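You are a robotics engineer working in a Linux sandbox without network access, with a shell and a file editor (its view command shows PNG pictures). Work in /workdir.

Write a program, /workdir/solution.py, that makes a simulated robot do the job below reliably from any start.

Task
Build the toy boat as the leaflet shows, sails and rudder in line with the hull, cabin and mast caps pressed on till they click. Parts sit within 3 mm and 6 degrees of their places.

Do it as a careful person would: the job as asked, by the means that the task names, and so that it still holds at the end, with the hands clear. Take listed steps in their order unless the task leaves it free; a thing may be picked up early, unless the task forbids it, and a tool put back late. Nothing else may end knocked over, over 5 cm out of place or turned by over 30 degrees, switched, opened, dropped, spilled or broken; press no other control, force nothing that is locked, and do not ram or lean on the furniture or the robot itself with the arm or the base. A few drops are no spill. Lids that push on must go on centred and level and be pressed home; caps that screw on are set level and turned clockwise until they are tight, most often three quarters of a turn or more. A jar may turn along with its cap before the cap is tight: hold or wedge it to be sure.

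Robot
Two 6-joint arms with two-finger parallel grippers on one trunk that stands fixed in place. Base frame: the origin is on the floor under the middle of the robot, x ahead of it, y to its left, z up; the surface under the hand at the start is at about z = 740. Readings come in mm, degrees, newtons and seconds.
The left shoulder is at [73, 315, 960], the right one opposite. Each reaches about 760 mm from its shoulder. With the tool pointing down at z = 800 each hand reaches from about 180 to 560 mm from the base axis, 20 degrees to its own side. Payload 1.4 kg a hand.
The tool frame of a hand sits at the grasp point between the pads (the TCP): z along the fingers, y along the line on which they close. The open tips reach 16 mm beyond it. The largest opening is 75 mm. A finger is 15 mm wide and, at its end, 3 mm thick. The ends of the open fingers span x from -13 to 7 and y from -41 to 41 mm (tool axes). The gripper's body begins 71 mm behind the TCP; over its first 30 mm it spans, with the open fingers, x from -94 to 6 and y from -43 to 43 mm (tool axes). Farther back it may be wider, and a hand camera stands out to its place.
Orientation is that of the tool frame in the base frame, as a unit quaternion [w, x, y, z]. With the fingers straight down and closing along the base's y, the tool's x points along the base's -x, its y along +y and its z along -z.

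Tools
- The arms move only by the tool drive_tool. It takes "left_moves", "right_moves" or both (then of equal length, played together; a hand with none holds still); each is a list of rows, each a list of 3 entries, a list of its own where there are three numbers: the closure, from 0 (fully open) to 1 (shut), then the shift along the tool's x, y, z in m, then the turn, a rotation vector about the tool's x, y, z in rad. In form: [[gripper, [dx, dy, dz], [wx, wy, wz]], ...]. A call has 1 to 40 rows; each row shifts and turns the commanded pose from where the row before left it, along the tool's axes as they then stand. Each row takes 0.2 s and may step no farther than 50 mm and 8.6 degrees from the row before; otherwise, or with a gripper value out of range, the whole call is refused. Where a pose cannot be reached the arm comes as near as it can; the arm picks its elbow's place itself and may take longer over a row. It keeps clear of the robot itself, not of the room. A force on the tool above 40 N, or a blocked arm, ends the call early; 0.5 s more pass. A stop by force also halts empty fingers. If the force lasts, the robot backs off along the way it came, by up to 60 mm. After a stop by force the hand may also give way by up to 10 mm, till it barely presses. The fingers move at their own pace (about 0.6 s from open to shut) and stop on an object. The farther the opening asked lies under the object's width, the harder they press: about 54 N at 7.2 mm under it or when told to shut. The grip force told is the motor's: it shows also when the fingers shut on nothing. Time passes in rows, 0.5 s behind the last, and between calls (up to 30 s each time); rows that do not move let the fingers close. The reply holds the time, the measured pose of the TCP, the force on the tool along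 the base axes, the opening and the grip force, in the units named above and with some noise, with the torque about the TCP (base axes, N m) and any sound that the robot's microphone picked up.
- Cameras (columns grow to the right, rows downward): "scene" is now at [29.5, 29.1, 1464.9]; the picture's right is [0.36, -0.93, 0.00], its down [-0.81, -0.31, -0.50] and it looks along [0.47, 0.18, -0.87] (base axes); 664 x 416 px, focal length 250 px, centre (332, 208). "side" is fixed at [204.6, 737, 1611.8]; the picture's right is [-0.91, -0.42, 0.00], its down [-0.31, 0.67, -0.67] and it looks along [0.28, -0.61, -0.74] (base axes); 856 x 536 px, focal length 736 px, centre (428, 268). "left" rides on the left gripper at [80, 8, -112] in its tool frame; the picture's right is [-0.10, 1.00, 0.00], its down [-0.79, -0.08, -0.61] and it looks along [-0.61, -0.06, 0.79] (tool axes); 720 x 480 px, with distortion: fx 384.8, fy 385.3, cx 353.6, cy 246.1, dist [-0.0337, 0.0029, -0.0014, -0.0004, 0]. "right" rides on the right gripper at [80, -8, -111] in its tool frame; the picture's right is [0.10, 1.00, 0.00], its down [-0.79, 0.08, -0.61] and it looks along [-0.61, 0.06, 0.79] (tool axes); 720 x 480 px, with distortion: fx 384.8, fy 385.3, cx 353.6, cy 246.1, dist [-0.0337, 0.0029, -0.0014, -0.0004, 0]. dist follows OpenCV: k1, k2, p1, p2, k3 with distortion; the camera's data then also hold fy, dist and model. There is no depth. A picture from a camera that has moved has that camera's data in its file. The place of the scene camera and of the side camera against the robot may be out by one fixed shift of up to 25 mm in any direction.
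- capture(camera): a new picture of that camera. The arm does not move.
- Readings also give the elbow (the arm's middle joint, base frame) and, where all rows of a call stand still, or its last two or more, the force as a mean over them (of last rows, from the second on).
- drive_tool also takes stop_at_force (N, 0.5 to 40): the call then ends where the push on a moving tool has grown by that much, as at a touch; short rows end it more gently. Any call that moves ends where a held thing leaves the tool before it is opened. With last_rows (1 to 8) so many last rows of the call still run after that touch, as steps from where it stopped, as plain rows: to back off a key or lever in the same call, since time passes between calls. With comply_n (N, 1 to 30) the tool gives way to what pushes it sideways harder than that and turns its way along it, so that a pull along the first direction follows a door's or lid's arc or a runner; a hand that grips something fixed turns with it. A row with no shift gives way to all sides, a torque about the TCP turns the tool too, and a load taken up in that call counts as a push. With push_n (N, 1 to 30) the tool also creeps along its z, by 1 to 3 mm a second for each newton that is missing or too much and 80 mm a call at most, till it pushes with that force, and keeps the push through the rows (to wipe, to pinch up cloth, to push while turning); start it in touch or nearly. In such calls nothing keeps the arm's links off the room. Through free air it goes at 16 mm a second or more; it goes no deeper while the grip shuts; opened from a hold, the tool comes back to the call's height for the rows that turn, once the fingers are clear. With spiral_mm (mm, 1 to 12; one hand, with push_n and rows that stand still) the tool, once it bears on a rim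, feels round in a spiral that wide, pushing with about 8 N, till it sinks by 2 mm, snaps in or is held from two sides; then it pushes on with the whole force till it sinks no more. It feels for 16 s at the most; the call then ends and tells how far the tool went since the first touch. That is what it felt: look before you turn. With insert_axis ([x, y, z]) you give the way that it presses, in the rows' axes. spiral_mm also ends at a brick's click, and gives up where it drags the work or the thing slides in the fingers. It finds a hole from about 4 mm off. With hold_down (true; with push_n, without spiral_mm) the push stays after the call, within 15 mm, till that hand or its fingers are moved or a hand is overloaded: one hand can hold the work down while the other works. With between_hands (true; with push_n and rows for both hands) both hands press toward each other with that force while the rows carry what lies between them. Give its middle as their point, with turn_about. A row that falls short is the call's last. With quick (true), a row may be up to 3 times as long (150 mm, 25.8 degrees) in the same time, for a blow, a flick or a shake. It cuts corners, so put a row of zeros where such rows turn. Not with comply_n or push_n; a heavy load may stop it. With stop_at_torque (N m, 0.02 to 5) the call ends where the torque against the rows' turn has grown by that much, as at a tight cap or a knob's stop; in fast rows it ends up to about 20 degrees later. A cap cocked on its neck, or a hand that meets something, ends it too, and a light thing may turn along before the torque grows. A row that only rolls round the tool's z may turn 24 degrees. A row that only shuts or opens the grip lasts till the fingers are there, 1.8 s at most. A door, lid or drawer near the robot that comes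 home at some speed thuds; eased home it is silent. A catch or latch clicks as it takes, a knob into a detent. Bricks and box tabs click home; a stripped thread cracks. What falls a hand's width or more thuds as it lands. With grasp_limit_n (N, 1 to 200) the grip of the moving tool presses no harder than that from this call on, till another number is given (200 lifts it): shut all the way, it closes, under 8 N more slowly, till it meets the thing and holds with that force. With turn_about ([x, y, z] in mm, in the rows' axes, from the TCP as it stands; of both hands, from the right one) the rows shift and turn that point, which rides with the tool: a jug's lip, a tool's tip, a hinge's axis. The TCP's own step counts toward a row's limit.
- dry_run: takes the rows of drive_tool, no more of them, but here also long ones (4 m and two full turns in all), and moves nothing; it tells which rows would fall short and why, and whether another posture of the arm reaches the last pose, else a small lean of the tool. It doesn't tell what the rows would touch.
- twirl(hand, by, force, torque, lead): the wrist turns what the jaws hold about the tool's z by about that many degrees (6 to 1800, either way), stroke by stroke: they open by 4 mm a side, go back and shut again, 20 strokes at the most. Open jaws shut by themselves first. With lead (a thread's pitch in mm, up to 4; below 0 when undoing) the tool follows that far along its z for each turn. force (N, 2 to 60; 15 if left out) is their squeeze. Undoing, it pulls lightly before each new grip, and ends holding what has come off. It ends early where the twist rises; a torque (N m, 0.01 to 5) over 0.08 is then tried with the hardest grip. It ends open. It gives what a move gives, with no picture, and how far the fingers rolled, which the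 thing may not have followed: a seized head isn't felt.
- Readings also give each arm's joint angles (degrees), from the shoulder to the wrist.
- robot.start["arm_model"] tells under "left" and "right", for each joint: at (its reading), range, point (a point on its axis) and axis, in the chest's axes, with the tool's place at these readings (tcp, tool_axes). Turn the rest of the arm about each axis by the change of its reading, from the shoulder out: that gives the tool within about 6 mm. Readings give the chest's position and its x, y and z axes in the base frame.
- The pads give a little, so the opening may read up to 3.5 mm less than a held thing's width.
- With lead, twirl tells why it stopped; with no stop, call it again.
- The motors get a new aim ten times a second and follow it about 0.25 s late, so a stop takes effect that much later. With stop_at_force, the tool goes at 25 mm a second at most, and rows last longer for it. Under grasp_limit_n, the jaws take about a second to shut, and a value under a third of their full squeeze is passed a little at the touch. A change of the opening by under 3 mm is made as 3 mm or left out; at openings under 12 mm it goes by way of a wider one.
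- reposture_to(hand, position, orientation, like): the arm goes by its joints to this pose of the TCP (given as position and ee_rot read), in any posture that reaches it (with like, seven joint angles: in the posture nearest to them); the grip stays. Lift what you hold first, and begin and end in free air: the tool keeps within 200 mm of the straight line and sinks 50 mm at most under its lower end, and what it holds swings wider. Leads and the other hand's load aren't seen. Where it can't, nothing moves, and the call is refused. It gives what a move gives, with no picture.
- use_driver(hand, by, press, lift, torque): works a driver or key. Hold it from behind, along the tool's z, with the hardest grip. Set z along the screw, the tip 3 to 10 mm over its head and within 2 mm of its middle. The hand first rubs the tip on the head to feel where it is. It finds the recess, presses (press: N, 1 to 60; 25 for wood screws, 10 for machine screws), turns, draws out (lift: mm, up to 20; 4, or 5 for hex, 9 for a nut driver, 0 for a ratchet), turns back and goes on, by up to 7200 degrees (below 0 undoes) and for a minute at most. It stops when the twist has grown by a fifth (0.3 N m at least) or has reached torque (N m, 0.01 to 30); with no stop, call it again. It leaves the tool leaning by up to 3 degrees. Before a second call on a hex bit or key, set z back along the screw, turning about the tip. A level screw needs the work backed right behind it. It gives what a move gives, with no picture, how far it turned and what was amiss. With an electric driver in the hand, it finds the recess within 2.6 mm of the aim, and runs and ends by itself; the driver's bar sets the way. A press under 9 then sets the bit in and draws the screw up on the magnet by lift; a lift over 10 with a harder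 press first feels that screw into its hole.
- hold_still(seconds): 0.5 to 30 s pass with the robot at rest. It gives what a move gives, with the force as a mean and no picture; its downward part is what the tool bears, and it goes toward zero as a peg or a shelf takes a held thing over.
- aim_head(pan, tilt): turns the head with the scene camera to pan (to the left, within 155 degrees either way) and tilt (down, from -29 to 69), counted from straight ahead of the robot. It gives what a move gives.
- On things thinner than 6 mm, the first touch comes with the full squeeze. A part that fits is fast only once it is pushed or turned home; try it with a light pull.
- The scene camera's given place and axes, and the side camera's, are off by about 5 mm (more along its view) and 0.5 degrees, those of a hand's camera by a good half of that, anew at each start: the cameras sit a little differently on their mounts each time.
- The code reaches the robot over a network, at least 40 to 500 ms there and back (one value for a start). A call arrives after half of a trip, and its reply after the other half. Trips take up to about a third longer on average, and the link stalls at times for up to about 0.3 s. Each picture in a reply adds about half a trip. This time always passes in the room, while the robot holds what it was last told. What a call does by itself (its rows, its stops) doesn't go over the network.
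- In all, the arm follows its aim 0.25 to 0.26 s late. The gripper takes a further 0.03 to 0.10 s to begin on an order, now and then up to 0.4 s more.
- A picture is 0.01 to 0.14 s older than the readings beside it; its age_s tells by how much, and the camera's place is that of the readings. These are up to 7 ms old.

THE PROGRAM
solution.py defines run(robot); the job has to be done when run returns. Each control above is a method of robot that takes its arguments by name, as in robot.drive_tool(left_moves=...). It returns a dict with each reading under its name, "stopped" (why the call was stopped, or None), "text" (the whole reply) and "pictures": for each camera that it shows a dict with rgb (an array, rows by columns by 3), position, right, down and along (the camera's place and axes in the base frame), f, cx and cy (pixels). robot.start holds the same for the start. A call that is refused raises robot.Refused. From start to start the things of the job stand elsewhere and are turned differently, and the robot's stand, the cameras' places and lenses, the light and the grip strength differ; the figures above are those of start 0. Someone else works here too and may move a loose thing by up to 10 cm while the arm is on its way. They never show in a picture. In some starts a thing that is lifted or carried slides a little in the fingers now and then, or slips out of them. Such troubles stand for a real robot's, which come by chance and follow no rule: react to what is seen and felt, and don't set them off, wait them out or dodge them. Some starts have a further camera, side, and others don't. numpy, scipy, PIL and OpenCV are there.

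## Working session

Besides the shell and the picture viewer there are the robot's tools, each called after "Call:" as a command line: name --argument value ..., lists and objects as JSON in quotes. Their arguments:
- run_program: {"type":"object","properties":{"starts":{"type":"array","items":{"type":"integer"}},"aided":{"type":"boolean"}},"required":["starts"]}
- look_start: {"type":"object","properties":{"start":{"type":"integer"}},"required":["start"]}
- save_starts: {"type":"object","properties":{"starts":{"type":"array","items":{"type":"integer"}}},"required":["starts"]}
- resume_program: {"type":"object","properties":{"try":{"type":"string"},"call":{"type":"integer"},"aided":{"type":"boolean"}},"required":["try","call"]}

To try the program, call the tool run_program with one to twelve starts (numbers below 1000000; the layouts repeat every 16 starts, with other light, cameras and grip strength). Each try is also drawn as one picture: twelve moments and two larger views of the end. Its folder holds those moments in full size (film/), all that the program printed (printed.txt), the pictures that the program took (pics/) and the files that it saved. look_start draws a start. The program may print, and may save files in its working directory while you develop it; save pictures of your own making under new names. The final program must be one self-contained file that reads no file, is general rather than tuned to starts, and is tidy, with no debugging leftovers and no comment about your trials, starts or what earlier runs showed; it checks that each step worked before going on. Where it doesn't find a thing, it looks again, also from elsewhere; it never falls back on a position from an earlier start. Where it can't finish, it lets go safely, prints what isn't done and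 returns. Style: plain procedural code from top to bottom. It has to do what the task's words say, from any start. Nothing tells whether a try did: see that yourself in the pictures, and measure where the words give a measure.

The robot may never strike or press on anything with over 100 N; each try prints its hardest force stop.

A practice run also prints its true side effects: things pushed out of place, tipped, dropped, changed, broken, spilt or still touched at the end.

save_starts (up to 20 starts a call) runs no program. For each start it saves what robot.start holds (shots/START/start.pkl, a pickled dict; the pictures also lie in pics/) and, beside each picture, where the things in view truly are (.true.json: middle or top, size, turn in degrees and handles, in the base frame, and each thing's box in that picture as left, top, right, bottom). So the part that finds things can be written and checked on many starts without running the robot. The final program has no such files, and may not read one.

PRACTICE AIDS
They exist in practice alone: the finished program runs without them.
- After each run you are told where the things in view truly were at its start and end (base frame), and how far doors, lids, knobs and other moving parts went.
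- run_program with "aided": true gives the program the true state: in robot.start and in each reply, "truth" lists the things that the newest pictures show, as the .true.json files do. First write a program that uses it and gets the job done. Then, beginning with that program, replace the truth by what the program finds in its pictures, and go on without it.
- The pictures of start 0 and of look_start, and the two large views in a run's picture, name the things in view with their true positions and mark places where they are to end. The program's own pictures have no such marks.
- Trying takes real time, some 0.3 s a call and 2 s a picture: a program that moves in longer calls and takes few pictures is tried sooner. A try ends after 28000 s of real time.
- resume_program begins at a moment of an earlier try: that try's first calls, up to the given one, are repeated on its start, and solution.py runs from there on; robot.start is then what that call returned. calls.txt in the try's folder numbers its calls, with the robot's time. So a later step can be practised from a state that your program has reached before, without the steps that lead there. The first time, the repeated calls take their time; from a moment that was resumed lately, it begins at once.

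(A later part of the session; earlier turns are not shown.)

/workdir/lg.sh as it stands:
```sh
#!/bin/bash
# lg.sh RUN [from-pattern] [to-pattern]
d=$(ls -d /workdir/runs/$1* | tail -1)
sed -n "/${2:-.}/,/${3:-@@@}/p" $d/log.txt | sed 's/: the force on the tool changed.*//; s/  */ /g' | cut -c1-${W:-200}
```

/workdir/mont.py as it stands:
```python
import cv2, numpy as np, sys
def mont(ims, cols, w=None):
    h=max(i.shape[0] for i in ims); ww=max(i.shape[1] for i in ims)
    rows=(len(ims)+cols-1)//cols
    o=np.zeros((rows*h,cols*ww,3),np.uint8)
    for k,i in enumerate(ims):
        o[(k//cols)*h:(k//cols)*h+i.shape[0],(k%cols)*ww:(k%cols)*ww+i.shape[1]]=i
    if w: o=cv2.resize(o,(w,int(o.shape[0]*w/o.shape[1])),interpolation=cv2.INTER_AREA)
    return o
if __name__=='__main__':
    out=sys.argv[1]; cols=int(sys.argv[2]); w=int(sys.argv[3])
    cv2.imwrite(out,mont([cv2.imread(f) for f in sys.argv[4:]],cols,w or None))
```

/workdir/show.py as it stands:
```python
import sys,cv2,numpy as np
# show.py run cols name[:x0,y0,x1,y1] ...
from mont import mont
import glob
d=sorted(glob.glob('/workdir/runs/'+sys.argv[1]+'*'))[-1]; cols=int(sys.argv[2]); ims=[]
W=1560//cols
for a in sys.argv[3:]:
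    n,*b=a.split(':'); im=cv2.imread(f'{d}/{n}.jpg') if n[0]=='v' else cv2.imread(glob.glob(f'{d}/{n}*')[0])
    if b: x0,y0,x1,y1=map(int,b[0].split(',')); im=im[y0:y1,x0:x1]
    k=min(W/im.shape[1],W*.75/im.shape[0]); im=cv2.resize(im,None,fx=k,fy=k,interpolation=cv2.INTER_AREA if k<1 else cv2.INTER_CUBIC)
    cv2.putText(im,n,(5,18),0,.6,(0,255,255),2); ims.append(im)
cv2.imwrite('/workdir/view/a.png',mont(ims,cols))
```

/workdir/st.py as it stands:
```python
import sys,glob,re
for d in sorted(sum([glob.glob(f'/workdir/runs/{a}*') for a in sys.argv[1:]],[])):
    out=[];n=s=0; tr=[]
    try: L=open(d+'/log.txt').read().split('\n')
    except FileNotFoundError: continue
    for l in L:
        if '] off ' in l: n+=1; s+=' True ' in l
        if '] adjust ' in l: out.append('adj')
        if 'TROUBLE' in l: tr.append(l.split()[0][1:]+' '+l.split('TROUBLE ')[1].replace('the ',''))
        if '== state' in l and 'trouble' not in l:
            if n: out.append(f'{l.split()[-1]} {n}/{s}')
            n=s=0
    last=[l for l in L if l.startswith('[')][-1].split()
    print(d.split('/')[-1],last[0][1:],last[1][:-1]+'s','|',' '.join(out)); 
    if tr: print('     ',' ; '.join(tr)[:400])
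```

Call:
run_program --starts '[96,97,98,99,100,101,103,105,106,107,109,111]' --aided true

```text
start 96: the program ran to its end; ended at 743 s after 553 calls; force stops 0; side effects: none; picture: runs/028_start96/film.png
truly, at the start (base frame, mm): boat hull middle [385.0, 117.0, 773.0], turned 167.0 degrees; ballast weight middle [454.0, -85.0, 756.0], turned 90.0 degrees; life ring middle [613.0, 61.0, 747.0], turned 44.0 degrees; rudder middle [566.0, 375.0, 769.0], turned 119.0 degrees; mast middle [422.0, 430.0, 827.0], turned -61.0 degrees; white sail middle [476.0, 434.0, 831.0], turned -61.0 degrees; mast middle [451.0, 377.0, 827.0], turned -61.0 degrees; red sail middle [520.0, 458.0, 831.0], turned -61.0 degrees; boat cabin middle [354.0, -118.0, 751.0], turned 179.0 degrees; mast cap middle [583.0, 170.0, 750.0], turned -165.0 degrees; mast cap middle [636.0, 3.0, 750.0], turned -10.0 degrees; rigging block middle [485.0, 413.0, 777.0], turned -61.0 degrees
truly, at the end (base frame, mm): boat hull middle [310.0, 78.0, 773.0], turned -105.0 degrees; ballast weight middle [304.0, 59.0, 779.0], turned 149.0 degrees; life ring middle [332.0, 157.0, 788.0], turned 15.0 degrees; rudder middle [347.0, 219.0, 771.0], turned -105.0 degrees; mast middle [319.0, 115.0, 855.0], turned -129.0 degrees; white sail middle [330.0, 155.0, 858.0], turned -106.0 degrees; mast middle [292.0, 8.0, 855.0], turned -142.0 degrees; red sail middle [303.0, 49.0, 858.0], turned -104.0 degrees; boat cabin middle [305.0, 59.0, 791.0], turned -105.0 degrees; mast cap middle [294.0, 11.0, 930.0], turned 162.0 degrees; mast cap middle [319.0, 118.0, 930.0], turned 20.0 degrees; rigging block middle [485.0, 413.0, 777.0], turned -61.0 degrees
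TROUBLE 20 the hull has been moved
DONE 14 553

start 97: the program ran to its end; ended at 845 s after 553 calls; force stops 0; side effects: none; picture: runs/028_start97/film.png
truly, at the start (base frame, mm): boat hull middle [453.0, 102.0, 773.0], turned -12.0 degrees; ballast weight middle [683.0, -97.0, 756.0], turned 103.0 degrees; life ring middle [528.0, -118.0, 747.0], turned 29.0 degrees; rudder middle [544.0, 262.0, 769.0], turned 89.0 degrees; mast middle [447.0, 382.0, 827.0], turned -91.0 degrees; white sail middle [496.0, 359.0, 831.0], turned -91.0 degrees; mast middle [445.0, 322.0, 827.0], turned -91.0 degrees; red sail middle [546.0, 357.0, 831.0], turned -91.0 degrees; boat cabin middle [640.0, -33.0, 751.0], turned -69.0 degrees; mast cap middle [540.0, -27.0, 750.0], turned 151.0 degrees; mast cap middle [654.0, -364.0, 750.0], turned -161.0 degrees; rigging block middle [493.0, 336.0, 777.0], turned -91.0 degrees
truly, at the end (base frame, mm): boat hull middle [315.0, 65.0, 773.0], turned -89.0 degrees; ballast weight middle [315.0, 45.0, 779.0], turned 143.0 degrees; life ring middle [314.0, 147.0, 788.0], turned -16.0 degrees; rudder middle [313.0, 210.0, 771.0], turned -89.0 degrees; mast middle [314.0, 102.0, 855.0], turned -113.0 degrees; white sail middle [314.0, 144.0, 858.0], turned -90.0 degrees; mast middle [315.0, -8.0, 855.0], turned -142.0 degrees; red sail middle [314.0, 34.0, 858.0], turned -90.0 degrees; boat cabin middle [315.0, 45.0, 791.0], turned -89.0 degrees; mast cap middle [313.0, -5.0, 930.0], turned 163.0 degrees; mast cap middle [314.0, 105.0, 930.0], turned -86.0 degrees; rigging block middle [493.0, 336.0, 777.0], turned -91.0 degrees
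DONE 14 553

start 98: the program ran to its end; ended at 775 s after 516 calls; force stops 0; side effects: none; picture: runs/028_start98/film.png
truly, at the start (base frame, mm): boat hull middle [530.0, 24.0, 773.0], turned 146.0 degrees; ballast weight middle [323.0, -77.0, 756.0], turned -56.0 degrees; life ring middle [311.0, -247.0, 747.0], turned -121.0 degrees; rudder middle [547.0, 207.0, 769.0], turned 58.0 degrees; mast middle [524.0, 360.0, 827.0], turned -122.0 degrees; white sail middle [555.0, 315.0, 831.0], turned -122.0 degrees; mast middle [492.0, 309.0, 827.0], turned -122.0 degrees; red sail middle [597.0, 288.0, 831.0], turned -122.0 degrees; boat cabin middle [506.0, -249.0, 751.0], turned 126.0 degrees; mast cap middle [566.0, -255.0, 750.0], turned 94.0 degrees; mast cap middle [516.0, -131.0, 750.0], turned 157.0 degrees; rigging block middle [540.0, 297.0, 777.0], turned -122.0 degrees
truly, at the end (base frame, mm): boat hull middle [346.0, 84.0, 773.0], turned -68.0 degrees; ballast weight middle [354.0, 65.0, 779.0], turned -78.0 degrees; life ring middle [316.0, 160.0, 788.0], turned -110.0 degrees; rudder middle [291.0, 218.0, 771.0], turned -69.0 degrees; mast middle [332.0, 119.0, 855.0], turned -178.0 degrees; white sail middle [318.0, 158.0, 858.0], turned -71.0 degrees; mast middle [374.0, 17.0, 855.0], turned -131.0 degrees; red sail middle [360.0, 57.0, 858.0], turned -70.0 degrees; boat cabin middle [354.0, 66.0, 791.0], turned 113.0 degrees; mast cap middle [330.0, 121.0, 930.0], turned 144.0 degrees; mast cap middle [374.0, 21.0, 930.0], turned -169.0 degrees
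DONE 14 516

start 99: the program ran to its end; ended at 989 s after 545 calls; force stops 0; side effects: none; picture: runs/028_start99/film.png
truly, at the start (base frame, mm): boat hull middle [440.0, 220.0, 773.0], turned 38.0 degrees; ballast weight middle [493.0, -80.0, 756.0], turned -23.0 degrees; life ring middle [379.0, -58.0, 747.0], turned 117.0 degrees; rudder middle [441.0, 410.0, 769.0], turned 56.0 degrees; mast middle [425.0, 563.0, 827.0], turned -124.0 degrees; white sail middle [454.0, 517.0, 831.0], turned -124.0 degrees; mast middle [391.0, 514.0, 827.0], turned -124.0 degrees; red sail middle [495.0, 489.0, 831.0], turned -124.0 degrees; boat cabin middle [589.0, 9.0, 751.0], turned 115.0 degrees; mast cap middle [421.0, -201.0, 750.0], turned -138.0 degrees; mast cap middle [609.0, -132.0, 750.0], turned -158.0 degrees; rigging block middle [439.0, 500.0, 777.0], turned -124.0 degrees
truly, at the end (base frame, mm): boat hull middle [310.0, 38.0, 773.0], turned -105.0 degrees; ballast weight middle [305.0, 20.0, 779.0], turned 6.0 degrees; life ring middle [332.0, 118.0, 788.0], turned -168.0 degrees; rudder middle [348.0, 178.0, 771.0], turned -105.0 degrees; mast middle [320.0, 75.0, 855.0], turned 172.0 degrees; white sail middle [332.0, 114.0, 858.0], turned -107.0 degrees; mast middle [292.0, -32.0, 855.0], turned 160.0 degrees; red sail middle [304.0, 8.0, 858.0], turned -107.0 degrees; boat cabin middle [305.0, 19.0, 791.0], turned 75.0 degrees; mast cap middle [293.0, -29.0, 930.0], turned -168.0 degrees; mast cap middle [320.0, 78.0, 930.0], turned -112.0 degrees; rigging block middle [415.0, 500.0, 777.0], turned -110.0 degrees
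TROUBLE 71 the hull slipped from the fingers
TROUBLE 258 the rigging block is not where it was
DONE 14 545

start 100: the program ran to its end; ended at 997 s after 671 calls; force stops 0; side effects: none; picture: runs/028_start100/film.png
truly, at the start (base frame, mm): boat hull middle [579.0, -14.0, 773.0], turned 7.0 degrees; ballast weight middle [334.0, -126.0, 756.0], turned -1.0 degrees; life ring middle [568.0, -459.0, 747.0], turned 172.0 degrees; rudder middle [606.0, 127.0, 769.0], turned 106.0 degrees; mast middle [478.0, 212.0, 827.0], turned -74.0 degrees; white sail middle [532.0, 204.0, 831.0], turned -74.0 degrees; mast middle [494.0, 154.0, 827.0], turned -74.0 degrees; red sail middle [580.0, 218.0, 831.0], turned -74.0 degrees; boat cabin middle [552.0, -189.0, 751.0], turned 0.0 degrees; mast cap middle [445.0, -159.0, 750.0], turned -64.0 degrees; mast cap middle [537.0, -360.0, 750.0], turned -171.0 degrees; rigging block middle [536.0, 182.0, 777.0], turned -74.0 degrees
truly, at the end (base frame, mm): boat hull middle [310.0, 60.0, 773.0], turned -90.0 degrees; ballast weight middle [310.0, 41.0, 779.0], turned -41.0 degrees; life ring middle [310.0, 143.0, 788.0], turned -52.0 degrees; rudder middle [311.0, 205.0, 771.0], turned -91.0 degrees; mast middle [309.0, 97.0, 855.0], turned -110.0 degrees; white sail middle [309.0, 139.0, 858.0], turned -89.0 degrees; mast middle [309.0, -12.0, 855.0], turned -143.0 degrees; red sail middle [308.0, 29.0, 858.0], turned -90.0 degrees; boat cabin middle [310.0, 40.0, 791.0], turned 90.0 degrees; mast cap middle [308.0, -9.0, 930.0], turned -83.0 degrees; mast cap middle [309.0, 100.0, 930.0], turned -82.0 degrees
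TROUBLE 69 the ballast slipped from the fingers
TROUBLE 577 the mast cap has been moved
TROUBLE 665 the right arm has no free way
DONE 14 671

start 101: the program ran to its end; ended at 799 s after 496 calls; force stops 0; side effects: none; picture: runs/028_start101/film.png
truly, at the start (base frame, mm): boat hull middle [500.0, -79.0, 773.0], turned -104.0 degrees; ballast weight middle [525.0, -286.0, 756.0], turned 121.0 degrees; life ring middle [647.0, -373.0, 747.0], turned 67.0 degrees; rudder middle [454.0, 167.0, 769.0], turned 60.0 degrees; mast middle [425.0, 318.0, 827.0], turned -120.0 degrees; white sail middle [458.0, 274.0, 831.0], turned -120.0 degrees; mast middle [396.0, 266.0, 827.0], turned -120.0 degrees; red sail middle [501.0, 250.0, 831.0], turned -120.0 degrees; boat cabin middle [398.0, -352.0, 751.0], turned -164.0 degrees; mast cap middle [580.0, -366.0, 750.0], turned -134.0 degrees; mast cap middle [664.0, 2.0, 750.0], turned -27.0 degrees; rigging block middle [445.0, 256.0, 777.0], turned -120.0 degrees
truly, at the end (base frame, mm): boat hull middle [310.0, -3.0, 773.0], turned -75.0 degrees; ballast weight middle [315.0, -23.0, 779.0], turned -151.0 degrees; life ring middle [290.0, 77.0, 788.0], turned 142.0 degrees; rudder middle [274.0, 137.0, 771.0], turned -76.0 degrees; mast middle [301.0, 33.0, 855.0], turned -173.0 degrees; white sail middle [291.0, 74.0, 858.0], turned -75.0 degrees; mast middle [328.0, -74.0, 855.0], turned -151.0 degrees; red sail middle [319.0, -33.0, 858.0], turned -77.0 degrees; boat cabin middle [315.0, -23.0, 791.0], turned -75.0 degrees; mast cap middle [302.0, 37.0, 930.0], turned -89.0 degrees; mast cap middle [327.0, -71.0, 930.0], turned -52.0 degrees
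TROUBLE 489 the left arm has no free way
DONE 14 496

start 103: the program ran to its end; ended at 683 s after 462 calls; force stops 0; side effects: none; picture: runs/028_start103/film.png
truly, at the start (base frame, mm): boat hull middle [387.0, -274.0, 773.0], turned -144.0 degrees; ballast weight middle [531.0, 88.0, 756.0], turned 38.0 degrees; life ring middle [565.0, -8.0, 747.0], turned 125.0 degrees; rudder middle [456.0, 222.0, 769.0], turned 57.0 degrees; mast middle [435.0, 375.0, 827.0], turned -123.0 degrees; white sail middle [465.0, 329.0, 831.0], turned -123.0 degrees; mast middle [403.0, 324.0, 827.0], turned -123.0 degrees; red sail middle [508.0, 302.0, 831.0], turned -123.0 degrees; boat cabin middle [682.0, -317.0, 751.0], turned -3.0 degrees; mast cap middle [468.0, -9.0, 750.0], turned 170.0 degrees; mast cap middle [647.0, -80.0, 750.0], turned 160.0 degrees; rigging block middle [451.0, 311.0, 777.0], turned -123.0 degrees
truly, at the end (base frame, mm): boat hull middle [311.0, 40.0, 773.0], turned -90.0 degrees; ballast weight middle [311.0, 19.0, 779.0], turned -8.0 degrees; life ring middle [312.0, 122.0, 788.0], turned 169.0 degrees; rudder middle [312.0, 185.0, 771.0], turned -90.0 degrees; mast middle [311.0, 77.0, 855.0], turned -180.0 degrees; white sail middle [310.0, 119.0, 858.0], turned -88.0 degrees; mast middle [310.0, -33.0, 855.0], turned -143.0 degrees; red sail middle [313.0, 9.0, 858.0], turned -93.0 degrees; boat cabin middle [311.0, 20.0, 791.0], turned 90.0 degrees; mast cap middle [310.0, 80.0, 930.0], turned -162.0 degrees; mast cap middle [310.0, -30.0, 930.0], turned -169.0 degrees; rigging block middle [451.0, 311.0, 777.0], turned -123.0 degrees
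TROUBLE 78 the cabin has been moved
TROUBLE 80 the cabin has been moved
DONE 14 462

start 105: the program ran to its end; ended at 1040 s after 854 calls; force stops 0; side effects: none; picture: runs/028_start105/film.png
truly, at the start (base frame, mm): boat hull middle [532.0, -50.0, 773.0], turned -91.0 degrees; ballast weight middle [416.0, 111.0, 756.0], turned -176.0 degrees; life ring middle [584.0, -238.0, 747.0], turned -174.0 degrees; rudder middle [404.0, 186.0, 769.0], turned 57.0 degrees; mast middle [384.0, 340.0, 827.0], turned -123.0 degrees; white sail middle [414.0, 294.0, 831.0], turned -123.0 degrees; mast middle [351.0, 289.0, 827.0], turned -123.0 degrees; red sail middle [456.0, 266.0, 831.0], turned -123.0 degrees; boat cabin middle [501.0, -297.0, 751.0], turned -170.0 degrees; mast cap middle [670.0, 18.0, 750.0], turned -179.0 degrees; mast cap middle [315.0, 50.0, 750.0], turned 161.0 degrees; rigging block middle [399.0, 276.0, 777.0], turned -123.0 degrees
truly, at the end (base frame, mm): boat hull middle [315.0, 1.0, 773.0], turned -75.0 degrees; ballast weight middle [322.0, -19.0, 779.0], turned 169.0 degrees; life ring middle [295.0, 80.0, 788.0], turned 139.0 degrees; rudder middle [278.0, 141.0, 771.0], turned -75.0 degrees; mast middle [307.0, 38.0, 855.0], turned -112.0 degrees; white sail middle [297.0, 78.0, 858.0], turned -76.0 degrees; mast middle [335.0, -69.0, 855.0], turned 161.0 degrees; red sail middle [325.0, -28.0, 858.0], turned -76.0 degrees; boat cabin middle [321.0, -18.0, 791.0], turned -76.0 degrees; mast cap middle [307.0, 41.0, 930.0], turned -149.0 degrees; mast cap middle [335.0, -66.0, 930.0], turned 59.0 degrees; rigging block middle [382.0, 278.0, 777.0], turned -112.0 degrees
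TROUBLE 216 the rigging block is not where it was
TROUBLE 266 the left arm has no free way
TROUBLE 626 the mast cap does not go in
TROUBLE 799 the mast cap does not go in
DONE 14 854

start 106: the program ran to its end; ended at 744 s after 544 calls; force stops 0; side effects: none; picture: runs/028_start106/film.png
truly, at the start (base frame, mm): boat hull middle [410.0, 215.0, 773.0], turned 28.0 degrees; ballast weight middle [610.0, 259.0, 756.0], turned 40.0 degrees; life ring middle [608.0, 53.0, 747.0], turned 141.0 degrees; rudder middle [545.0, 462.0, 769.0], turned 119.0 degrees; mast middle [401.0, 517.0, 827.0], turned -61.0 degrees; white sail middle [455.0, 522.0, 831.0], turned -61.0 degrees; mast middle [430.0, 465.0, 827.0], turned -61.0 degrees; red sail middle [499.0, 546.0, 831.0], turned -61.0 degrees; boat cabin middle [647.0, -60.0, 751.0], turned -38.0 degrees; mast cap middle [428.0, 42.0, 750.0], turned -128.0 degrees; mast cap middle [446.0, -28.0, 750.0], turned 62.0 degrees; rigging block middle [464.0, 501.0, 777.0], turned -61.0 degrees
truly, at the end (base frame, mm): boat hull middle [305.0, 71.0, 773.0], turned -75.0 degrees; ballast weight middle [311.0, 52.0, 779.0], turned -3.0 degrees; life ring middle [283.0, 150.0, 788.0], turned 92.0 degrees; rudder middle [266.0, 211.0, 771.0], turned -75.0 degrees; mast middle [294.0, 107.0, 855.0], turned -127.0 degrees; white sail middle [282.0, 147.0, 858.0], turned -74.0 degrees; mast middle [325.0, 2.0, 856.0], turned -139.0 degrees; red sail middle [315.0, 42.0, 858.0], turned -76.0 degrees; boat cabin middle [310.0, 52.0, 791.0], turned 105.0 degrees; mast cap middle [292.0, 110.0, 930.0], turned -69.0 degrees; mast cap middle [325.0, 5.0, 931.0], turned 50.0 degrees; rigging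 block middle [463.0, 500.0, 777.0], turned -61.0 degrees
TROUBLE 86 the cabin is not where it was
DONE 14 544

start 107: the program ran to its end; ended at 1294 s after 808 calls; force stops 0; side effects: none; picture: runs/028_start107/film.png
truly, at the start (base frame, mm): boat hull middle [333.0, 219.0, 773.0], turned -98.0 degrees; ballast weight middle [460.0, 44.0, 756.0], turned -54.0 degrees; life ring middle [563.0, 70.0, 747.0], turned -76.0 degrees; rudder middle [556.0, 530.0, 769.0], turned 123.0 degrees; mast middle [408.0, 575.0, 827.0], turned -57.0 degrees; white sail middle [462.0, 584.0, 831.0], turned -57.0 degrees; mast middle [440.0, 525.0, 827.0], turned -57.0 degrees; red sail middle [504.0, 611.0, 831.0], turned -57.0 degrees; boat cabin middle [587.0, -86.0, 751.0], turned 81.0 degrees; mast cap middle [501.0, 161.0, 750.0], turned -44.0 degrees; mast cap middle [430.0, -38.0, 750.0], turned -164.0 degrees; rigging block middle [472.0, 563.0, 777.0], turned -57.0 degrees
truly, at the end (base frame, mm): boat hull middle [311.0, 44.0, 773.0], turned -89.0 degrees; ballast weight middle [311.0, 23.0, 779.0], turned -97.0 degrees; life ring middle [311.0, 125.0, 788.0], turned -106.0 degrees; rudder middle [310.0, 189.0, 771.0], turned -89.0 degrees; mast middle [312.0, 82.0, 855.0], turned -127.0 degrees; white sail middle [313.0, 123.0, 858.0], turned -91.0 degrees; mast middle [311.0, -28.0, 855.0], turned -140.0 degrees; red sail middle [310.0, 13.0, 858.0], turned -88.0 degrees; boat cabin middle [312.0, 24.0, 791.0], turned 91.0 degrees; mast cap middle [313.0, 85.0, 930.0], turned -26.0 degrees; mast cap middle [310.0, -25.0, 930.0], turned 147.0 degrees; rigging block middle [473.0, 563.0, 777.0], turned -57.0 degrees
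TROUBLE 67 the cabin has been moved
TROUBLE 359 the right arm has no free way
TROUBLE 381 the right arm has no free way
TROUBLE 403 the right arm has no free way
TROUBLE 424 the right arm has no free way
TROUBLE 771 the mast cap does not go in
DONE 14 808

start 109: the program ran to its end; ended at 1039 s after 667 calls; force stops 0; side effects: none; picture: runs/028_start109/film.png
truly, at the start (base frame, mm): boat hull middle [475.0, 119.0, 773.0], turned 168.0 degrees; ballast weight middle [626.0, 240.0, 756.0], turned 0.0 degrees; life ring middle [599.0, -144.0, 747.0], turned -84.0 degrees; rudder middle [500.0, 359.0, 769.0], turned 101.0 degrees; mast middle [379.0, 455.0, 827.0], turned -79.0 degrees; white sail middle [433.0, 443.0, 831.0], turned -79.0 degrees; mast middle [391.0, 396.0, 827.0], turned -79.0 degrees; red sail middle [482.0, 453.0, 831.0], turned -79.0 degrees; boat cabin middle [499.0, -115.0, 751.0], turned 64.0 degrees; mast cap middle [443.0, -8.0, 750.0], turned 156.0 degrees; mast cap middle [591.0, -42.0, 750.0], turned -24.0 degrees; rigging block middle [435.0, 420.0, 777.0], turned -79.0 degrees
truly, at the end (base frame, mm): boat hull middle [308.0, 39.0, 773.0], turned -106.0 degrees; ballast weight middle [302.0, 20.0, 779.0], turned -90.0 degrees; life ring middle [330.0, 119.0, 788.0], turned -11.0 degrees; rudder middle [347.0, 178.0, 771.0], turned -106.0 degrees; mast middle [319.0, 75.0, 855.0], turned -114.0 degrees; white sail middle [331.0, 115.0, 858.0], turned -106.0 degrees; mast middle [289.0, -31.0, 855.0], turned -141.0 degrees; red sail middle [300.0, 9.0, 858.0], turned -106.0 degrees; boat cabin middle [302.0, 20.0, 791.0], turned 74.0 degrees; mast cap middle [291.0, -28.0, 930.0], turned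 110.0 degrees; mast cap middle [321.0, 78.0, 930.0], turned 5.0 degrees; rigging block middle [435.0, 420.0, 777.0], turned -79.0 degrees
DONE 14 667

start 111: the program ran to its end; ended at 739 s after 508 calls; force stops 0; side effects: none; picture: runs/028_start111/film.png
truly, at the start (base frame, mm): boat hull middle [545.0, 20.0, 773.0], turned 159.0 degrees; ballast weight middle [616.0, -127.0, 756.0], turned -75.0 degrees; life ring middle [446.0, -360.0, 747.0], turned 18.0 degrees; rudder middle [547.0, 228.0, 769.0], turned 84.0 degrees; mast middle [461.0, 357.0, 827.0], turned -96.0 degrees; white sail middle [508.0, 329.0, 831.0], turned -96.0 degrees; mast middle [454.0, 297.0, 827.0], turned -96.0 degrees; red sail middle [558.0, 323.0, 831.0], turned -96.0 degrees; boat cabin middle [262.0, -200.0, 751.0], turned 99.0 degrees; mast cap middle [609.0, -286.0, 750.0], turned -92.0 degrees; mast cap middle [415.0, -105.0, 750.0], turned 110.0 degrees; rigging block middle [503.0, 307.0, 777.0], turned -96.0 degrees
truly, at the end (base frame, mm): boat hull middle [307.0, 62.0, 773.0], turned -89.0 degrees; ballast weight middle [308.0, 42.0, 779.0], turned -16.0 degrees; life ring middle [307.0, 144.0, 788.0], turned 94.0 degrees; rudder middle [305.0, 207.0, 771.0], turned -89.0 degrees; mast middle [307.0, 99.0, 855.0], turned -121.0 degrees; white sail middle [307.0, 141.0, 858.0], turned -89.0 degrees; mast middle [308.0, -11.0, 855.0], turned -135.0 degrees; red sail middle [308.0, 31.0, 858.0], turned -90.0 degrees; boat cabin middle [308.0, 42.0, 791.0], turned 91.0 degrees; mast cap middle [308.0, -8.0, 930.0], turned -54.0 degrees; mast cap middle [308.0, 102.0, 930.0], turned 95.0 degrees
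DONE 14 508
```

```bash
cd /workdir && python st.py 028; ls runs/028_start105 | grep -v '^v\|^state'; ./lg.sh 028_start105 'plan mast cap' | grep -v 'look v\|seek' | sed -n 1,40p | cut -c1-130
```

```text
028_start100 671 1219s | ballast 5/0 cabin 39/8 rudder 8/0 ring 6/0 mast 6/0 mast 8/0 adj sail 7/1 adj sail 8/0 cap 4/0 cap 5/0
      69 ballast slipped from fingers ; 577 mast cap has been moved ; 665 right arm has no free way
028_start101 496 986s | ballast 7/0 cabin 13/2 adj rudder 6/1 ring 6/1 mast 4/0 mast 5/0 sail 8/0 sail 7/1 cap 6/0 cap 4/0
      489 left arm has no free way
028_start103 462 858s | ballast 7/0 cabin 4/0 rudder 5/1 ring 5/0 mast 4/0 mast 6/0 adj sail 8/0 adj sail 8/0 cap 4/0 cap 4/0
      78 cabin has been moved ; 80 cabin has been moved
028_start105 854 1355s | ballast 5/0 cabin 6/1 rudder 6/1 ring 5/0 mast 8/0 mast 4/1 sail 9/0 sail 8/0 cap 6/0 cap 94/0 adj
      216 rigging block is not where it was ; 266 left arm has no free way ; 626 mast cap does not go in ; 799 mast cap does not go in
028_start106 544 957s | ballast 8/1 cabin 13/2 adj rudder 5/0 ring 7/1 mast 7/0 mast 7/0 sail 7/0 sail 10/0 cap 8/1 cap 4/0
      86 cabin is not where it was
028_start107 808 1566s | ballast 4/0 cabin 25/5 rudder 4/0 ring 7/0 mast 5/0 mast 6/0 adj sail 16/0 adj sail 8/0 cap 4/0 cap 49/11
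      67 cabin has been moved ; 359 right arm has no free way ; 381 right arm has no free way ; 403 right arm has no free way ; 424 right arm has no free way ; 771 mast cap does not go in
028_start109 667 1239s | ballast 5/0 cabin 40/9 rudder 7/1 ring 7/0 mast 5/0 mast 5/0 adj sail 10/0 adj sail 8/0 cap 5/0 cap 14/2
028_start111 508 945s | ballast 6/0 cabin 4/0 rudder 5/1 ring 6/0 mast 5/0 mast 5/0 sail 12/0 adj sail 8/0 cap 6/0 cap 4/0 adj
028_start96 553 986s | ballast 6/0 cabin 9/2 rudder 6/0 ring 6/1 mast 6/0 mast 8/0 adj sail 7/0 adj sail 9/1 cap 15/2 cap 4/0
      20 hull has been moved
028_start97 553 1028s | ballast 5/0 cabin 5/0 rudder 6/0 ring 5/0 mast 5/0 mast 5/0 adj sail 8/0 adj adj sail 8/0 cap 4/0 cap 20/4
028_start98 516 978s | ballast 4/0 cabin 3/0 adj rudder 5/1 ring 5/0 mast 5/0 mast 5/0 adj adj sail 7/0 adj sail 8/0 cap 13/1 cap 5/0
028_start99 545 1121s | ballast 5/0 cabin 4/0 adj rudder 6/0 ring 5/0 mast 4/0 mast 5/0 adj sail 7/0 adj sail 10/0 cap 4/0 cap 4/0
      71 hull slipped from fingers ; 258 rigging block is not where it was
calls.txt
film
film.png
log.txt
pics
printed.txt
solution.py
[391 716] plan mast cap right 0.9 [ 0. -20. 0.] 44.7 [ 0. 0. 12.5]
[399 724] at grip mast cap [ 0.6 -0.1 -0.3 0.2 -0.1 -0.1]
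[400 725] gripped 16.6 18
[402 728] in hand [ 0.8 -0. 2.3] 19.3 0.1
[406 739] in hand [ 2.2 -0.1 -0.2] 17.9 -0.1
[406 739] off [-4.7 -2.8] 25.6 1.8 0.0 False [0.7 0.4 0.5]
[410 745] off [-2. -0.8] 5.3 0.3 0.0 False [0.5 0.3 0.4]
[414 750] off [ 0.5 -0.9] 3.5 0.3 0.0 False [0.5 0.3 0.4]
[418 755] off [ 0.8 -0.8] 4.8 0.5 0.0 False [0.5 0.3 0.4]
[422 760] off [-0.3 -0.4] 3.4 0.2 0.0 False [0.5 0.3 0.4]
[425 764] off [ 0.4 -0.5] -4.7 0.3 0.0 False [0.5 0.3 0.4]
[426 765] pressed [0. 0.1 0.1 0.3 0. 0. ] [-0. -3. -2.9] [-0. 0.4 0. ] 2.0 [0.9 0.9 0.1] None
[427 767] pressed [0.3 0.3 0.2 0.3 0.1 0.2] [-1.9 -2.8 -4.5] [-0.1 0.7 -0.2] 0.4 [1.8 0.9 1. ] None
[428 769] pressed [0.3 0.5 0.3 0. 0.1 0.5] [-2.3 -2.3 -4.9] [-0.1 0.7 -0.3] -0.0 [-1.1 -0.8 0.5] None
[429 771] pressed [ 0.3 0.5 0.5 -0.3 0.1 0.7] [-1.2 -1.1 -5.4] [-0. 0.5 -0.1] -0.5 [-1. -1.2 2.3] None
[430 773] pressed [ 0.3 0.4 0.9 -0.4 0.1 0.7] [-0.5 -0.5 -5.8] [-0.1 0.2 -0.2] -1.0 [2.4 1.1 6.1] None
[431 775] pressed [ 0.3 0.6 0.9 -0.2 0.2 0.8] [-0. -0.4 -6.4] [ 0. 0.1 -0.1] -1.5 [ 0.3 -0.2 7.5] None
[432 777] pressed [ 0.3 0.7 1.1 -0. 0.2 0.9] [-0. -0.7 -6.7] [0.1 0.1 0.2] -1.8 [-0.3 0.1 9. ] None
[433 779] pressed [0.4 0.8 1.2 0.1 0.1 0.8] [ 0.1 -0.3 -7. ] [0.1 0.2 0.1] -2.1 [-1.8 -2. 9.2] None
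[434 780] pressed [ 0.3 0.6 1.6 0.3 -0. 0.7] [ 0.2 -0.7 -7.3] [0.1 0. 0.2] -2.4 [-1.2 -1.8 11.1] None
[435 782] says heard: snap
[435 782] pressed [ 0.4 0.7 1.8 0.5 -0.1 0.6] [-0.3 -0.6 -8.6] [0.2 0.2 0. ] -3.7 [-1.1 -1. 12.9] None
[436 784] pressed [ 0.2 0.4 1.1 0.3 -0. 0.4] [ 0.7 -1.4 -7.5] [ 0.3 -0. 0. ] -2.6 [1.2 1.4 7. ] None
[437 786] pressed [ 0.1 0.3 0.6 0.2 -0. 0.2] [ 1.3 -1.7 -6.5] [ 0.5 0.2 -0.1] -1.6 [2.9 2.4 3.6] None
[438 788] pressed [ 0.1 0.2 0.4 0.1 -0. 0.1] [ 2.2 -2.2 -5.6] [ 0.5 0.4 -0. ] -0.7 [-3.2 -2.7 -2.6] None
[442 793] seen on mast cap mast 78.0 1.00
[442 793] result mast cap [-4.6 -0.2] -0.2 1.9 0.0 True
[442 793] == state cap
[442 793] plan mast cap right 2.7 [ 0. -52. 0.] 59.5 [ 0. 0. 12.5]
[451 802] at grip mast cap [ 0.8 0.6 -1.4 -0.1 0.6 0.1]
[452 803] gripped 16.7 18
[454 806] in hand [-1.7 0.4 -0.2] 50.3 0.1
[458 816] in hand [-0.5 0.4 -3.4] 47.5 -0.0
[458 816] off [-9.7 -4.9] 21.4 1.9 0.0 False [3.1 0.4 0.7]
[462 822] off [-0.3 0.9] 5.9 1.0 0.0 False [1.9 0.3 0.5]
[466 827] off [1.2 0.4] 4.8 0.5 0.0 False [1.7 0.3 0.4]
[470 833] off [0.4 0.4] 3.7 0.3 0.0 False [1.6 0.3 0.4]
[473 838] off [1.1 0.3] -0.5 1.6 0.0 False [1.4 0.3 0.4]
[477 845] off [-1.1 0. ] 1.1 0.7 0.0 False [1.3 0.3 0.3]
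[481 850] off [-0.4 0.3] 3.1 0.3 0.0 False [1.2 0.3 0.3]
```

```bash
cd /workdir && ./lg.sh 028_start105 '442 793. plan' | grep 'off\|TROU\|plan\|result\|adjust\|hand\|says' | sed -n 8,60p | cut -c1-90 | paste - - ;  ./lg.sh 028_start105 '442 793. plan' | grep 'look v' | sed -n 4,12p | cut -c1-260
```

```text
[473 838] off [1.1 0.3] -0.5 1.6 0.0 False [1.4 0.3 0.4]	[477 845] off [-1.1 0. ] 1.1 0.7 0.0 False [1.3 0.3 0.3]
[481 850] off [-0.4 0.3] 3.1 0.3 0.0 False [1.2 0.3 0.3]	[484 856] off [2.4 0.2] -0.7 1.2 0.0 False [1.2 0.3 0.3]
[488 863] off [-1.1 -0.6] -0.2 1.3 0.0 False [1.1 0.3 0.3]	[492 869] off [-1. -0.8] 2.7 0.5 0.0 False [1.1 0.3 0.3]
[496 874] off [-0.8 -0.4] 3.3 0.3 0.0 False [1.1 0.3 0.3]	[499 879] off [ 0.7 -0.4] -0.5 1.5 0.0 False [1.1 0.3 0.3]
[503 885] off [-0.8 -1.1] 1.1 1.0 0.0 False [1. 0.3 0.3]	[507 890] off [-0.3 -0.7] 2.7 0.4 0.0 False [1. 0.3 0.3]
[510 895] off [ 1.3 -0.7] -0.5 0.7 0.0 False [1. 0.2 0.3]	[514 900] off [-0. -0.9] 1.6 0.9 0.0 False [1. 0.3 0.3]
[518 906] off [-0.1 -0.6] 4.1 0.3 0.0 False [1. 0.3 0.3]	[521 911] off [ 1.2 -0.7] -0.6 1.2 0.0 False [1. 0.2 0.3]
[525 917] off [-0.5 -0.8] 0.6 1.0 0.0 False [1. 0.2 0.3]	[529 923] off [-0.5 0.2] 3.0 0.8 0.0 False [1. 0.2 0.3]
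[532 927] off [2.3 0.1] -0.7 1.0 0.0 False [1.1 0.3 0.3]	[536 933] off [-2.5 0.2] 0.6 1.4 0.0 False [1. 0.2 0.3]
[540 937] off [ 0. -0.1] 3.7 0.2 0.0 False [1. 0.2 0.3]	[543 944] off [ 1.4 -0.1] -0.6 1.2 0.0 False [1.1 0.2 0.3]
[547 949] off [-1.4 0.3] -0.2 1.0 0.0 False [1. 0.2 0.3]	[551 955] off [ 0.1 -1. ] 3.3 0.6 0.0 False [1. 0.2 0.3]
[555 959] off [ 0.4 -0.6] 4.7 0.1 0.0 False [1. 0.2 0.3]	[558 964] off [ 1.4 -0.6] -0.6 1.3 0.0 False [1. 0.2 0.3]
[562 970] off [-1.1 -0.9] -0.2 0.8 0.0 False [1. 0.2 0.3]	[566 975] off [-1.6 0.1] 1.7 0.6 0.0 False [1. 0.2 0.3]
[570 980] off [1. 0.2] 4.1 0.3 0.0 False [1. 0.2 0.3]	[574 985] off [ 0.3 -0.3] 4.4 0.1 0.0 False [1. 0.2 0.3]
[577 989] off [ 1.1 -0.3] -0.6 1.4 0.0 False [0.9 0.2 0.3]	[581 994] off [-1.1 -0.8] 1.2 1.0 0.0 False [1. 0.2 0.3]
[585 999] off [-0.4 -0.9] 2.2 0.6 0.0 False [0.9 0.2 0.3]	[589 1003] off [ 0.4 -0.9] 4.4 0.3 0.0 False [1. 0.2 0.3]
[593 1007] off [-0.8 -0.3] 4.9 0.2 0.0 False [0.9 0.2 0.3]	[596 1012] off [ 3.1 -0.4] -0.7 1.4 0.0 False [0.9 0.2 0.3]
[600 1017] off [-3.8 1.6] -0.9 1.2 0.0 False [0.9 0.2 0.3]	[604 1022] off [ 0.2 -0.4] 3.5 0.3 0.0 False [0.9 0.2 0.3]
[607 1026] off [ 3.1 -0.4] -0.7 1.2 0.0 False [1. 0.2 0.3]	[611 1032] off [-2.6 -1. ] -0.0 1.4 0.0 False [0.9 0.2 0.3]
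[615 1037] off [0.2 0.1] 3.1 0.1 0.0 False [0.9 0.2 0.3]	[618 1042] off [1.6 0.1] -0.5 1.2 0.0 False [1. 0.2 0.3]
[622 1047] off [-1.5 0.6] -0.0 0.8 0.0 False [0.9 0.2 0.3]	[626 1052] TROUBLE the mast cap does not go in
[627 1054] plan mast cap right 1.1 [ -1.2 -46.5 -1.8] 44.9 [ 0. 0. 12.5]	[628 1054] in hand [ 1.2 0.2 -6.3] 46.7 -0.3
[633 1066] in hand [ 2.1 0.1 -7.7] 47.6 -0.4	[633 1066] off [ 0.5 -2.6] 25.9 0.5 0.0 False [2.2 0.3 0.5]
[637 1071] off [-2.7 -0.3] 4.3 0.9 0.0 False [1.8 0.3 0.4]	[641 1075] off [0.9 0.7] 3.2 0.3 0.0 False [1.5 0.3 0.3]
[645 1079] off [0.7 0.5] 3.9 0.1 0.0 False [1.4 0.3 0.3]	[648 1084] off [1.2 0.6] -0.6 1.3 0.0 False [1.1 0.3 0.3]
[652 1088] off [ 0.8 -0.7] 0.8 0.9 0.0 False [1.1 0.2 0.3]	[656 1092] off [-0.6 -0.8] 3.3 0.5 0.0 False [1.1 0.2 0.3]
[660 1097] off [-0.9 -0.7] 2.8 0.3 0.0 False [0.9 0.2 0.3]	
[454 806] look v122 mast_cap 23/0.59
[458 816] look v123 mast_cap 41/1.00 mast_cap 55/1.00 mast 27/0.79 red_sail 60/0.92 white_sail 119/0.98 rudder 18/1.00 || mast_cap 2/0.13 hull 39/0.97 cabin 27/0.92 mast_cap 18/0.82 mast 2/1.00 mast 1
[462 822] look v124 mast_cap 43/1.00 mast_cap 34/0.87 mast 33/0.87 red_sail 60/0.55 white_sail 161/0.98 rudder 28/1.00 || mast_cap 2/0.14 hull 40/0.98 cabin 28/0.90 mast_cap 20/0.91 mast 2/1.00 mast 1
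[466 827] look v125 mast_cap 43/1.00 mast_cap 33/0.89 mast 34/0.87 red_sail 103/0.94 white_sail 162/0.98 rudder 29/1.00 || mast_cap 2/0.15 hull 41/1.00 cabin 29/0.91 mast_cap 22/1.00 mast 1/1.00 mast 
[470 833] look v126 mast_cap 43/1.00 mast_cap 35/0.85 mast 34/0.92 red_sail 109/0.96 white_sail 162/0.95 rudder 31/1.00 || mast_cap 2/0.17 hull 39/0.95 cabin 27/0.87 mast_cap 22/1.00 mast 1/1.00 mast 
[473 838] look v127 mast_cap 42/0.98 mast_cap 30/0.75 mast 27/0.96 red_sail 119/0.87 white_sail 175/0.94 rudder 29/0.94 || mast_cap 3/0.23 hull 39/0.93 cabin 27/0.86 mast_cap 18/1.00 mast 1/1.00 mast 
[477 845] look v128 mast_cap 43/1.00 hull 5/1.00 mast_cap 36/0.78 mast 25/0.86 red_sail 119/0.89 white_sail 172/0.97 rudder 36/1.00 || mast_cap 2/0.15 hull 38/0.93 cabin 28/0.92 mast_cap 18/1.00 mast 
[481 850] look v129 mast_cap 40/1.00 hull 2/1.00 mast_cap 37/0.84 mast 28/0.88 red_sail 109/0.92 white_sail 165/0.97 rudder 33/0.94 || mast_cap 3/0.23 hull 39/0.97 cabin 27/0.90 mast_cap 19/1.00 mast 
[484 856] look v130 mast_cap 43/1.00 mast_cap 29/0.76 mast 25/0.86 red_sail 124/0.94 white_sail 183/0.98 rudder 31/0.97 || mast_cap 2/0.15 hull 39/0.97 cabin 26/0.87 mast_cap 19/1.00 mast 1/1.00 mast 
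```

```bash
cd /workdir && python show.py 028_start105 3 v122_0:460,340,1000,860 v125_0:460,340,1000,860 v127_0:460,340,1000,860 v125_1 v127_1:500,500,1000,900 v140_1:500,500,1000,900
```

```text
(no output)
```

View /workdir/view/a.png

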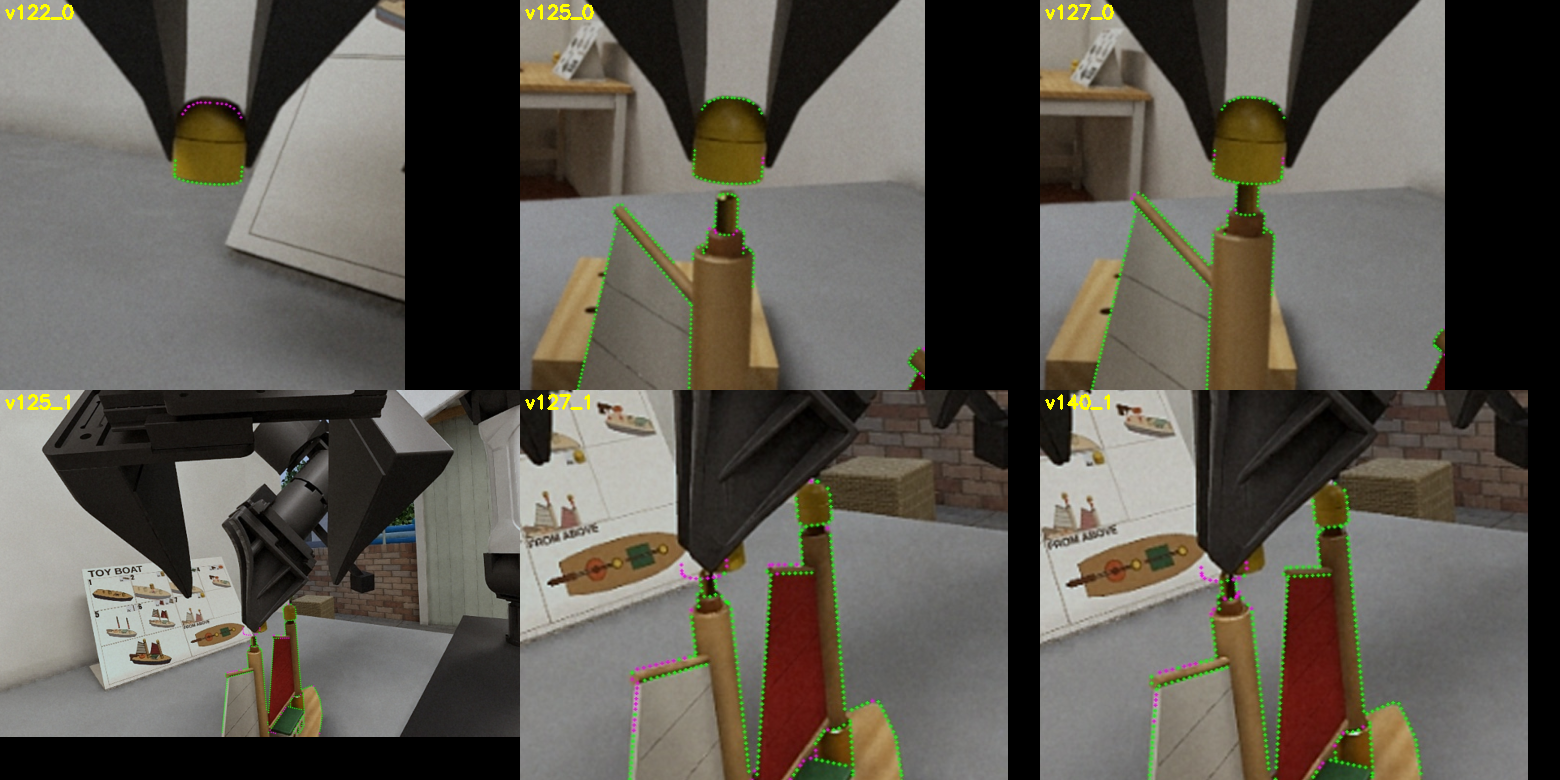

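```bash
cd /workdir && f(){ ./lg.sh $1 "$2" "$3" | grep 'off\|TROU\|plan\|result\|adjust\|in hand\|says' | sed -n "$4" | cut -c1-75 | paste - - ; }; f 028_start107 'state cap' 'XXX' 1,24p; ./lg.sh 028_start107 'state cap' | grep 'look v' | sed -n 3,9p | cut -c1-230; echo; f 028_start97 'state cap' 'XXX' 1,26p;  ./lg.sh 028_start97 'state cap' | grep 'look v' | sed -n 3,7p | cut -c1-230
```

```text
[588 1198] plan mast cap left 0.9 [ 0. -20. 0.] -30.1 [ 0. 0. 12.5]	[598 1209] in hand [-1.7 -0.1 0.8] 18.8 0.1
[602 1219] in hand [-1.1 -0.1 -0.3] 19.3 -0.3	[602 1219] off [ 3.6 -3.5] 22.9 0.6 0.0 False [0.8 0.4 0.5]
[606 1225] off [-0.9 -2. ] 5.5 0.5 0.0 False [0.6 0.3 0.4]	[610 1230] off [-0.3 -0.4] 3.8 0.5 0.0 False [0.6 0.3 0.4]
[613 1236] off [-0.3 -0.3] -0.4 2.9 0.0 True [0.6 0.3 0.5]	[617 1243] off [-1.6 0.3] 3.5 0.4 0.0 False [0.7 0.4 0.5]
[621 1248] off [ 0.9 -0.2] 4.5 0.2 0.0 False [0.7 0.4 0.5]	[625 1254] off [-0. 0.1] 3.1 0.3 0.0 False [0.7 0.5 0.5]
[628 1259] off [9.1 0.6] -0.9 1.2 0.0 True [0.5 0.3 0.4]	[632 1265] off [0.1 0.4] 3.4 0.6 0.0 False [0.8 0.4 0.5]
[635 1271] off [ 7.4 -1.3] -0.8 1.3 0.0 True [0.6 0.3 0.5]	[639 1278] off [-1.5 -0.8] 4.4 0.9 0.0 False [0.8 0.4 0.5]
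[643 1283] off [-0.3 -1.2] 4.1 0.5 0.0 False [0.8 0.4 0.5]	[647 1288] off [ 0.5 -0.9] 3.6 0.4 0.0 False [0.7 0.4 0.5]
[651 1294] off [ 0.2 -0.5] 3.8 0.4 0.0 False [0.7 0.4 0.5]	[654 1300] off [ 9.3 -0.6] -0.9 1.5 0.0 True [0.5 0.3 0.5]
[658 1307] off [0.4 0.1] 4.1 0.8 0.0 False [0.8 0.4 0.5]	[661 1313] off [ 8.8 -0.4] -1.1 1.0 0.0 True [0.6 0.3 0.5]
[665 1320] off [-0.4 -0. ] 2.1 1.3 0.0 False [0.8 0.3 0.5]	[668 1326] off [ 7.5 -1.1] -0.6 0.3 0.0 True [0.7 0.3 0.5]
[672 1333] off [-1.2 -0.9] 3.7 1.9 0.0 False [0.8 0.3 0.5]	[676 1338] off [-0.6 -0.3] 3.5 0.7 0.0 False [0.8 0.3 0.5]
[598 1209] look v163 mast_cap 30/0.81
[602 1219] look v164 mast_cap 35/0.88 hull 97/0.98 cabin 84/0.94 mast_cap 40/0.98 mast 21/0.84 red_sail 144/0.93 white_sail 109/0.89 || mast_cap 15/0.94 hull 24/0.96 life_ring 14/1.00 mast_cap 41/1.00
[606 1225] look v165 mast_cap 33/0.85 hull 113/0.96 cabin 103/0.95 mast_cap 43/0.98 mast 0/0.00 mast 16/0.94 red_sail 153/0.93 white_sail 148/0.97 || mast_cap 15/1.00 hull 24/0.96 life_ring 14/1.00 ma
[610 1230] look v166 mast_cap 32/0.84 hull 117/0.97 cabin 102/0.95 mast_cap 43/0.98 mast 16/1.00 red_sail 151/0.93 white_sail 151/0.98 || mast_cap 14/1.00 hull 23/0.96 life_ring 14/1.00 mast_cap 41/1.
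[613 1236] look v167 mast_cap 26/0.72 hull 98/0.96 cabin 96/0.91 mast_cap 45/0.96 mast 10/0.91 red_sail 165/0.94 white_sail 146/0.91 || mast_cap 13/1.00 hull 21/0.95 life_ring 15/0.94 mast_cap 41/1.00
[617 1243] look v168 mast_cap 32/0.84 hull 113/0.99 cabin 102/0.95 mast_cap 46/1.00 mast 3/0.17 red_sail 158/0.93 white_sail 32/0.21 || mast_cap 12/1.00 hull 21/0.95 life_ring 15/1.00 mast_cap 41/1.00
[621 1248] look v169 mast_cap 33/0.87 hull 105/0.96 cabin 94/0.90 mast_cap 46/1.00 mast 4/0.21 red_sail 150/0.90 white_sail 26/0.17 || mast_cap 14/1.00 hull 21/0.95 life_ring 14/0.93 mast_cap 40/0.98 

[448 852] plan mast cap right 1.7 [ 0. -36. 0.] 60.1 [ 0. 0. 12.5]	[458 865] in hand [ 1.7 0.1 -0.2] 33.6 0.1
[462 878] in hand [ 3.1 0. -2.4] 36.4 0.3	[462 878] off [-7.9 -5.5] 24.4 2.9 0.0 False [0.8 0.4 0.4]
[466 884] off [-1.6 0.4] 6.0 0.5 0.0 False [0.6 0.3 0.4]	[470 890] off [ 0.2 -0.2] 4.0 0.6 0.0 False [0.6 0.3 0.4]
[473 896] off [ 0.9 -0.3] -0.2 2.1 0.0 True [0.6 0.3 0.4]	[477 903] off [ 3.2 -2.4] 4.0 0.4 0.0 False [0.6 0.3 0.4]
[481 909] off [1.3 0.3] 3.9 0.1 0.0 False [0.6 0.3 0.4]	[485 915] off [-0.4 0.9] 2.9 0.6 0.0 False [0.6 0.3 0.4]
[489 920] off [0.5 0.5] 5.9 0.1 0.0 False [0.5 0.3 0.3]	[492 927] off [0.6 0.4] -0.5 1.9 0.0 True [0.6 0.3 0.4]
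[496 934] off [ 3.7 -1.1] 3.7 0.1 0.0 False [0.6 0.3 0.4]	[500 940] off [0.3 0.4] 2.5 0.6 0.0 False [0.5 0.3 0.3]
[503 946] off [ 0.3 -0.4] -0.2 0.7 0.0 True [0.5 0.3 0.3]	[507 953] off [ 3.3 -2.4] 4.6 0.6 0.0 False [0.6 0.3 0.4]
[511 958] off [ 0.7 -1.1] 3.1 0.3 0.0 False [0.5 0.3 0.3]	[515 963] off [-0.2 -0.3] 3.1 0.2 0.0 False [0.5 0.3 0.4]
[518 969] off [0.5 0.1] -0.4 1.2 0.0 True [0.6 0.3 0.4]	[522 975] off [ 3.7 -1.4] 6.1 0.4 0.0 False [0.5 0.3 0.3]
[526 981] off [-0.2 1.2] 2.6 0.4 0.0 False [0.5 0.3 0.4]	[530 986] off [-0.2 0.5] 4.6 0.2 0.0 False [0.5 0.3 0.3]
[533 991] off [-0.4 0.2] -4.9 0.2 0.0 False [0.5 0.2 0.3]	[540 1006] says heard: snap
[547 1015] result mast cap [-3.5 -1.4] 0.3 1.7 0.0 True	
[458 865] look v127 mast_cap 30/0.67
[462 878] look v128 mast_cap 51/1.00 hull 51/0.94 life_ring 10/1.00 mast 24/0.86 white_sail 115/0.97 rudder 28/0.97 || mast_cap 14/0.93 hull 47/0.98 cabin 14/0.88 mast_cap 23/0.92 mast 0/0.00 mast 16/
[466 884] look v129 mast_cap 46/1.00 hull 46/0.98 life_ring 11/1.00 mast 24/0.77 red_sail 3/0.43 white_sail 137/0.97 rudder 32/1.00 || mast_cap 15/0.94 hull 49/0.98 cabin 14/0.93 mast_cap 23/0.92 mast
[470 890] look v130 mast_cap 49/1.00 hull 51/1.00 life_ring 11/1.00 mast 23/0.82 red_sail 5/0.62 white_sail 144/0.98 rudder 32/1.00 || mast_cap 13/0.93 hull 48/1.00 cabin 13/0.81 mast_cap 22/0.88 mast
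[473 896] look v131 mast_cap 48/0.94 hull 43/1.00 life_ring 9/1.00 mast 17/0.74 red_sail 3/0.43 white_sail 149/0.98 rudder 33/0.97 || mast_cap 15/0.94 hull 48/1.00 cabin 15/0.94 mast_cap 23/0.92 mast 
```

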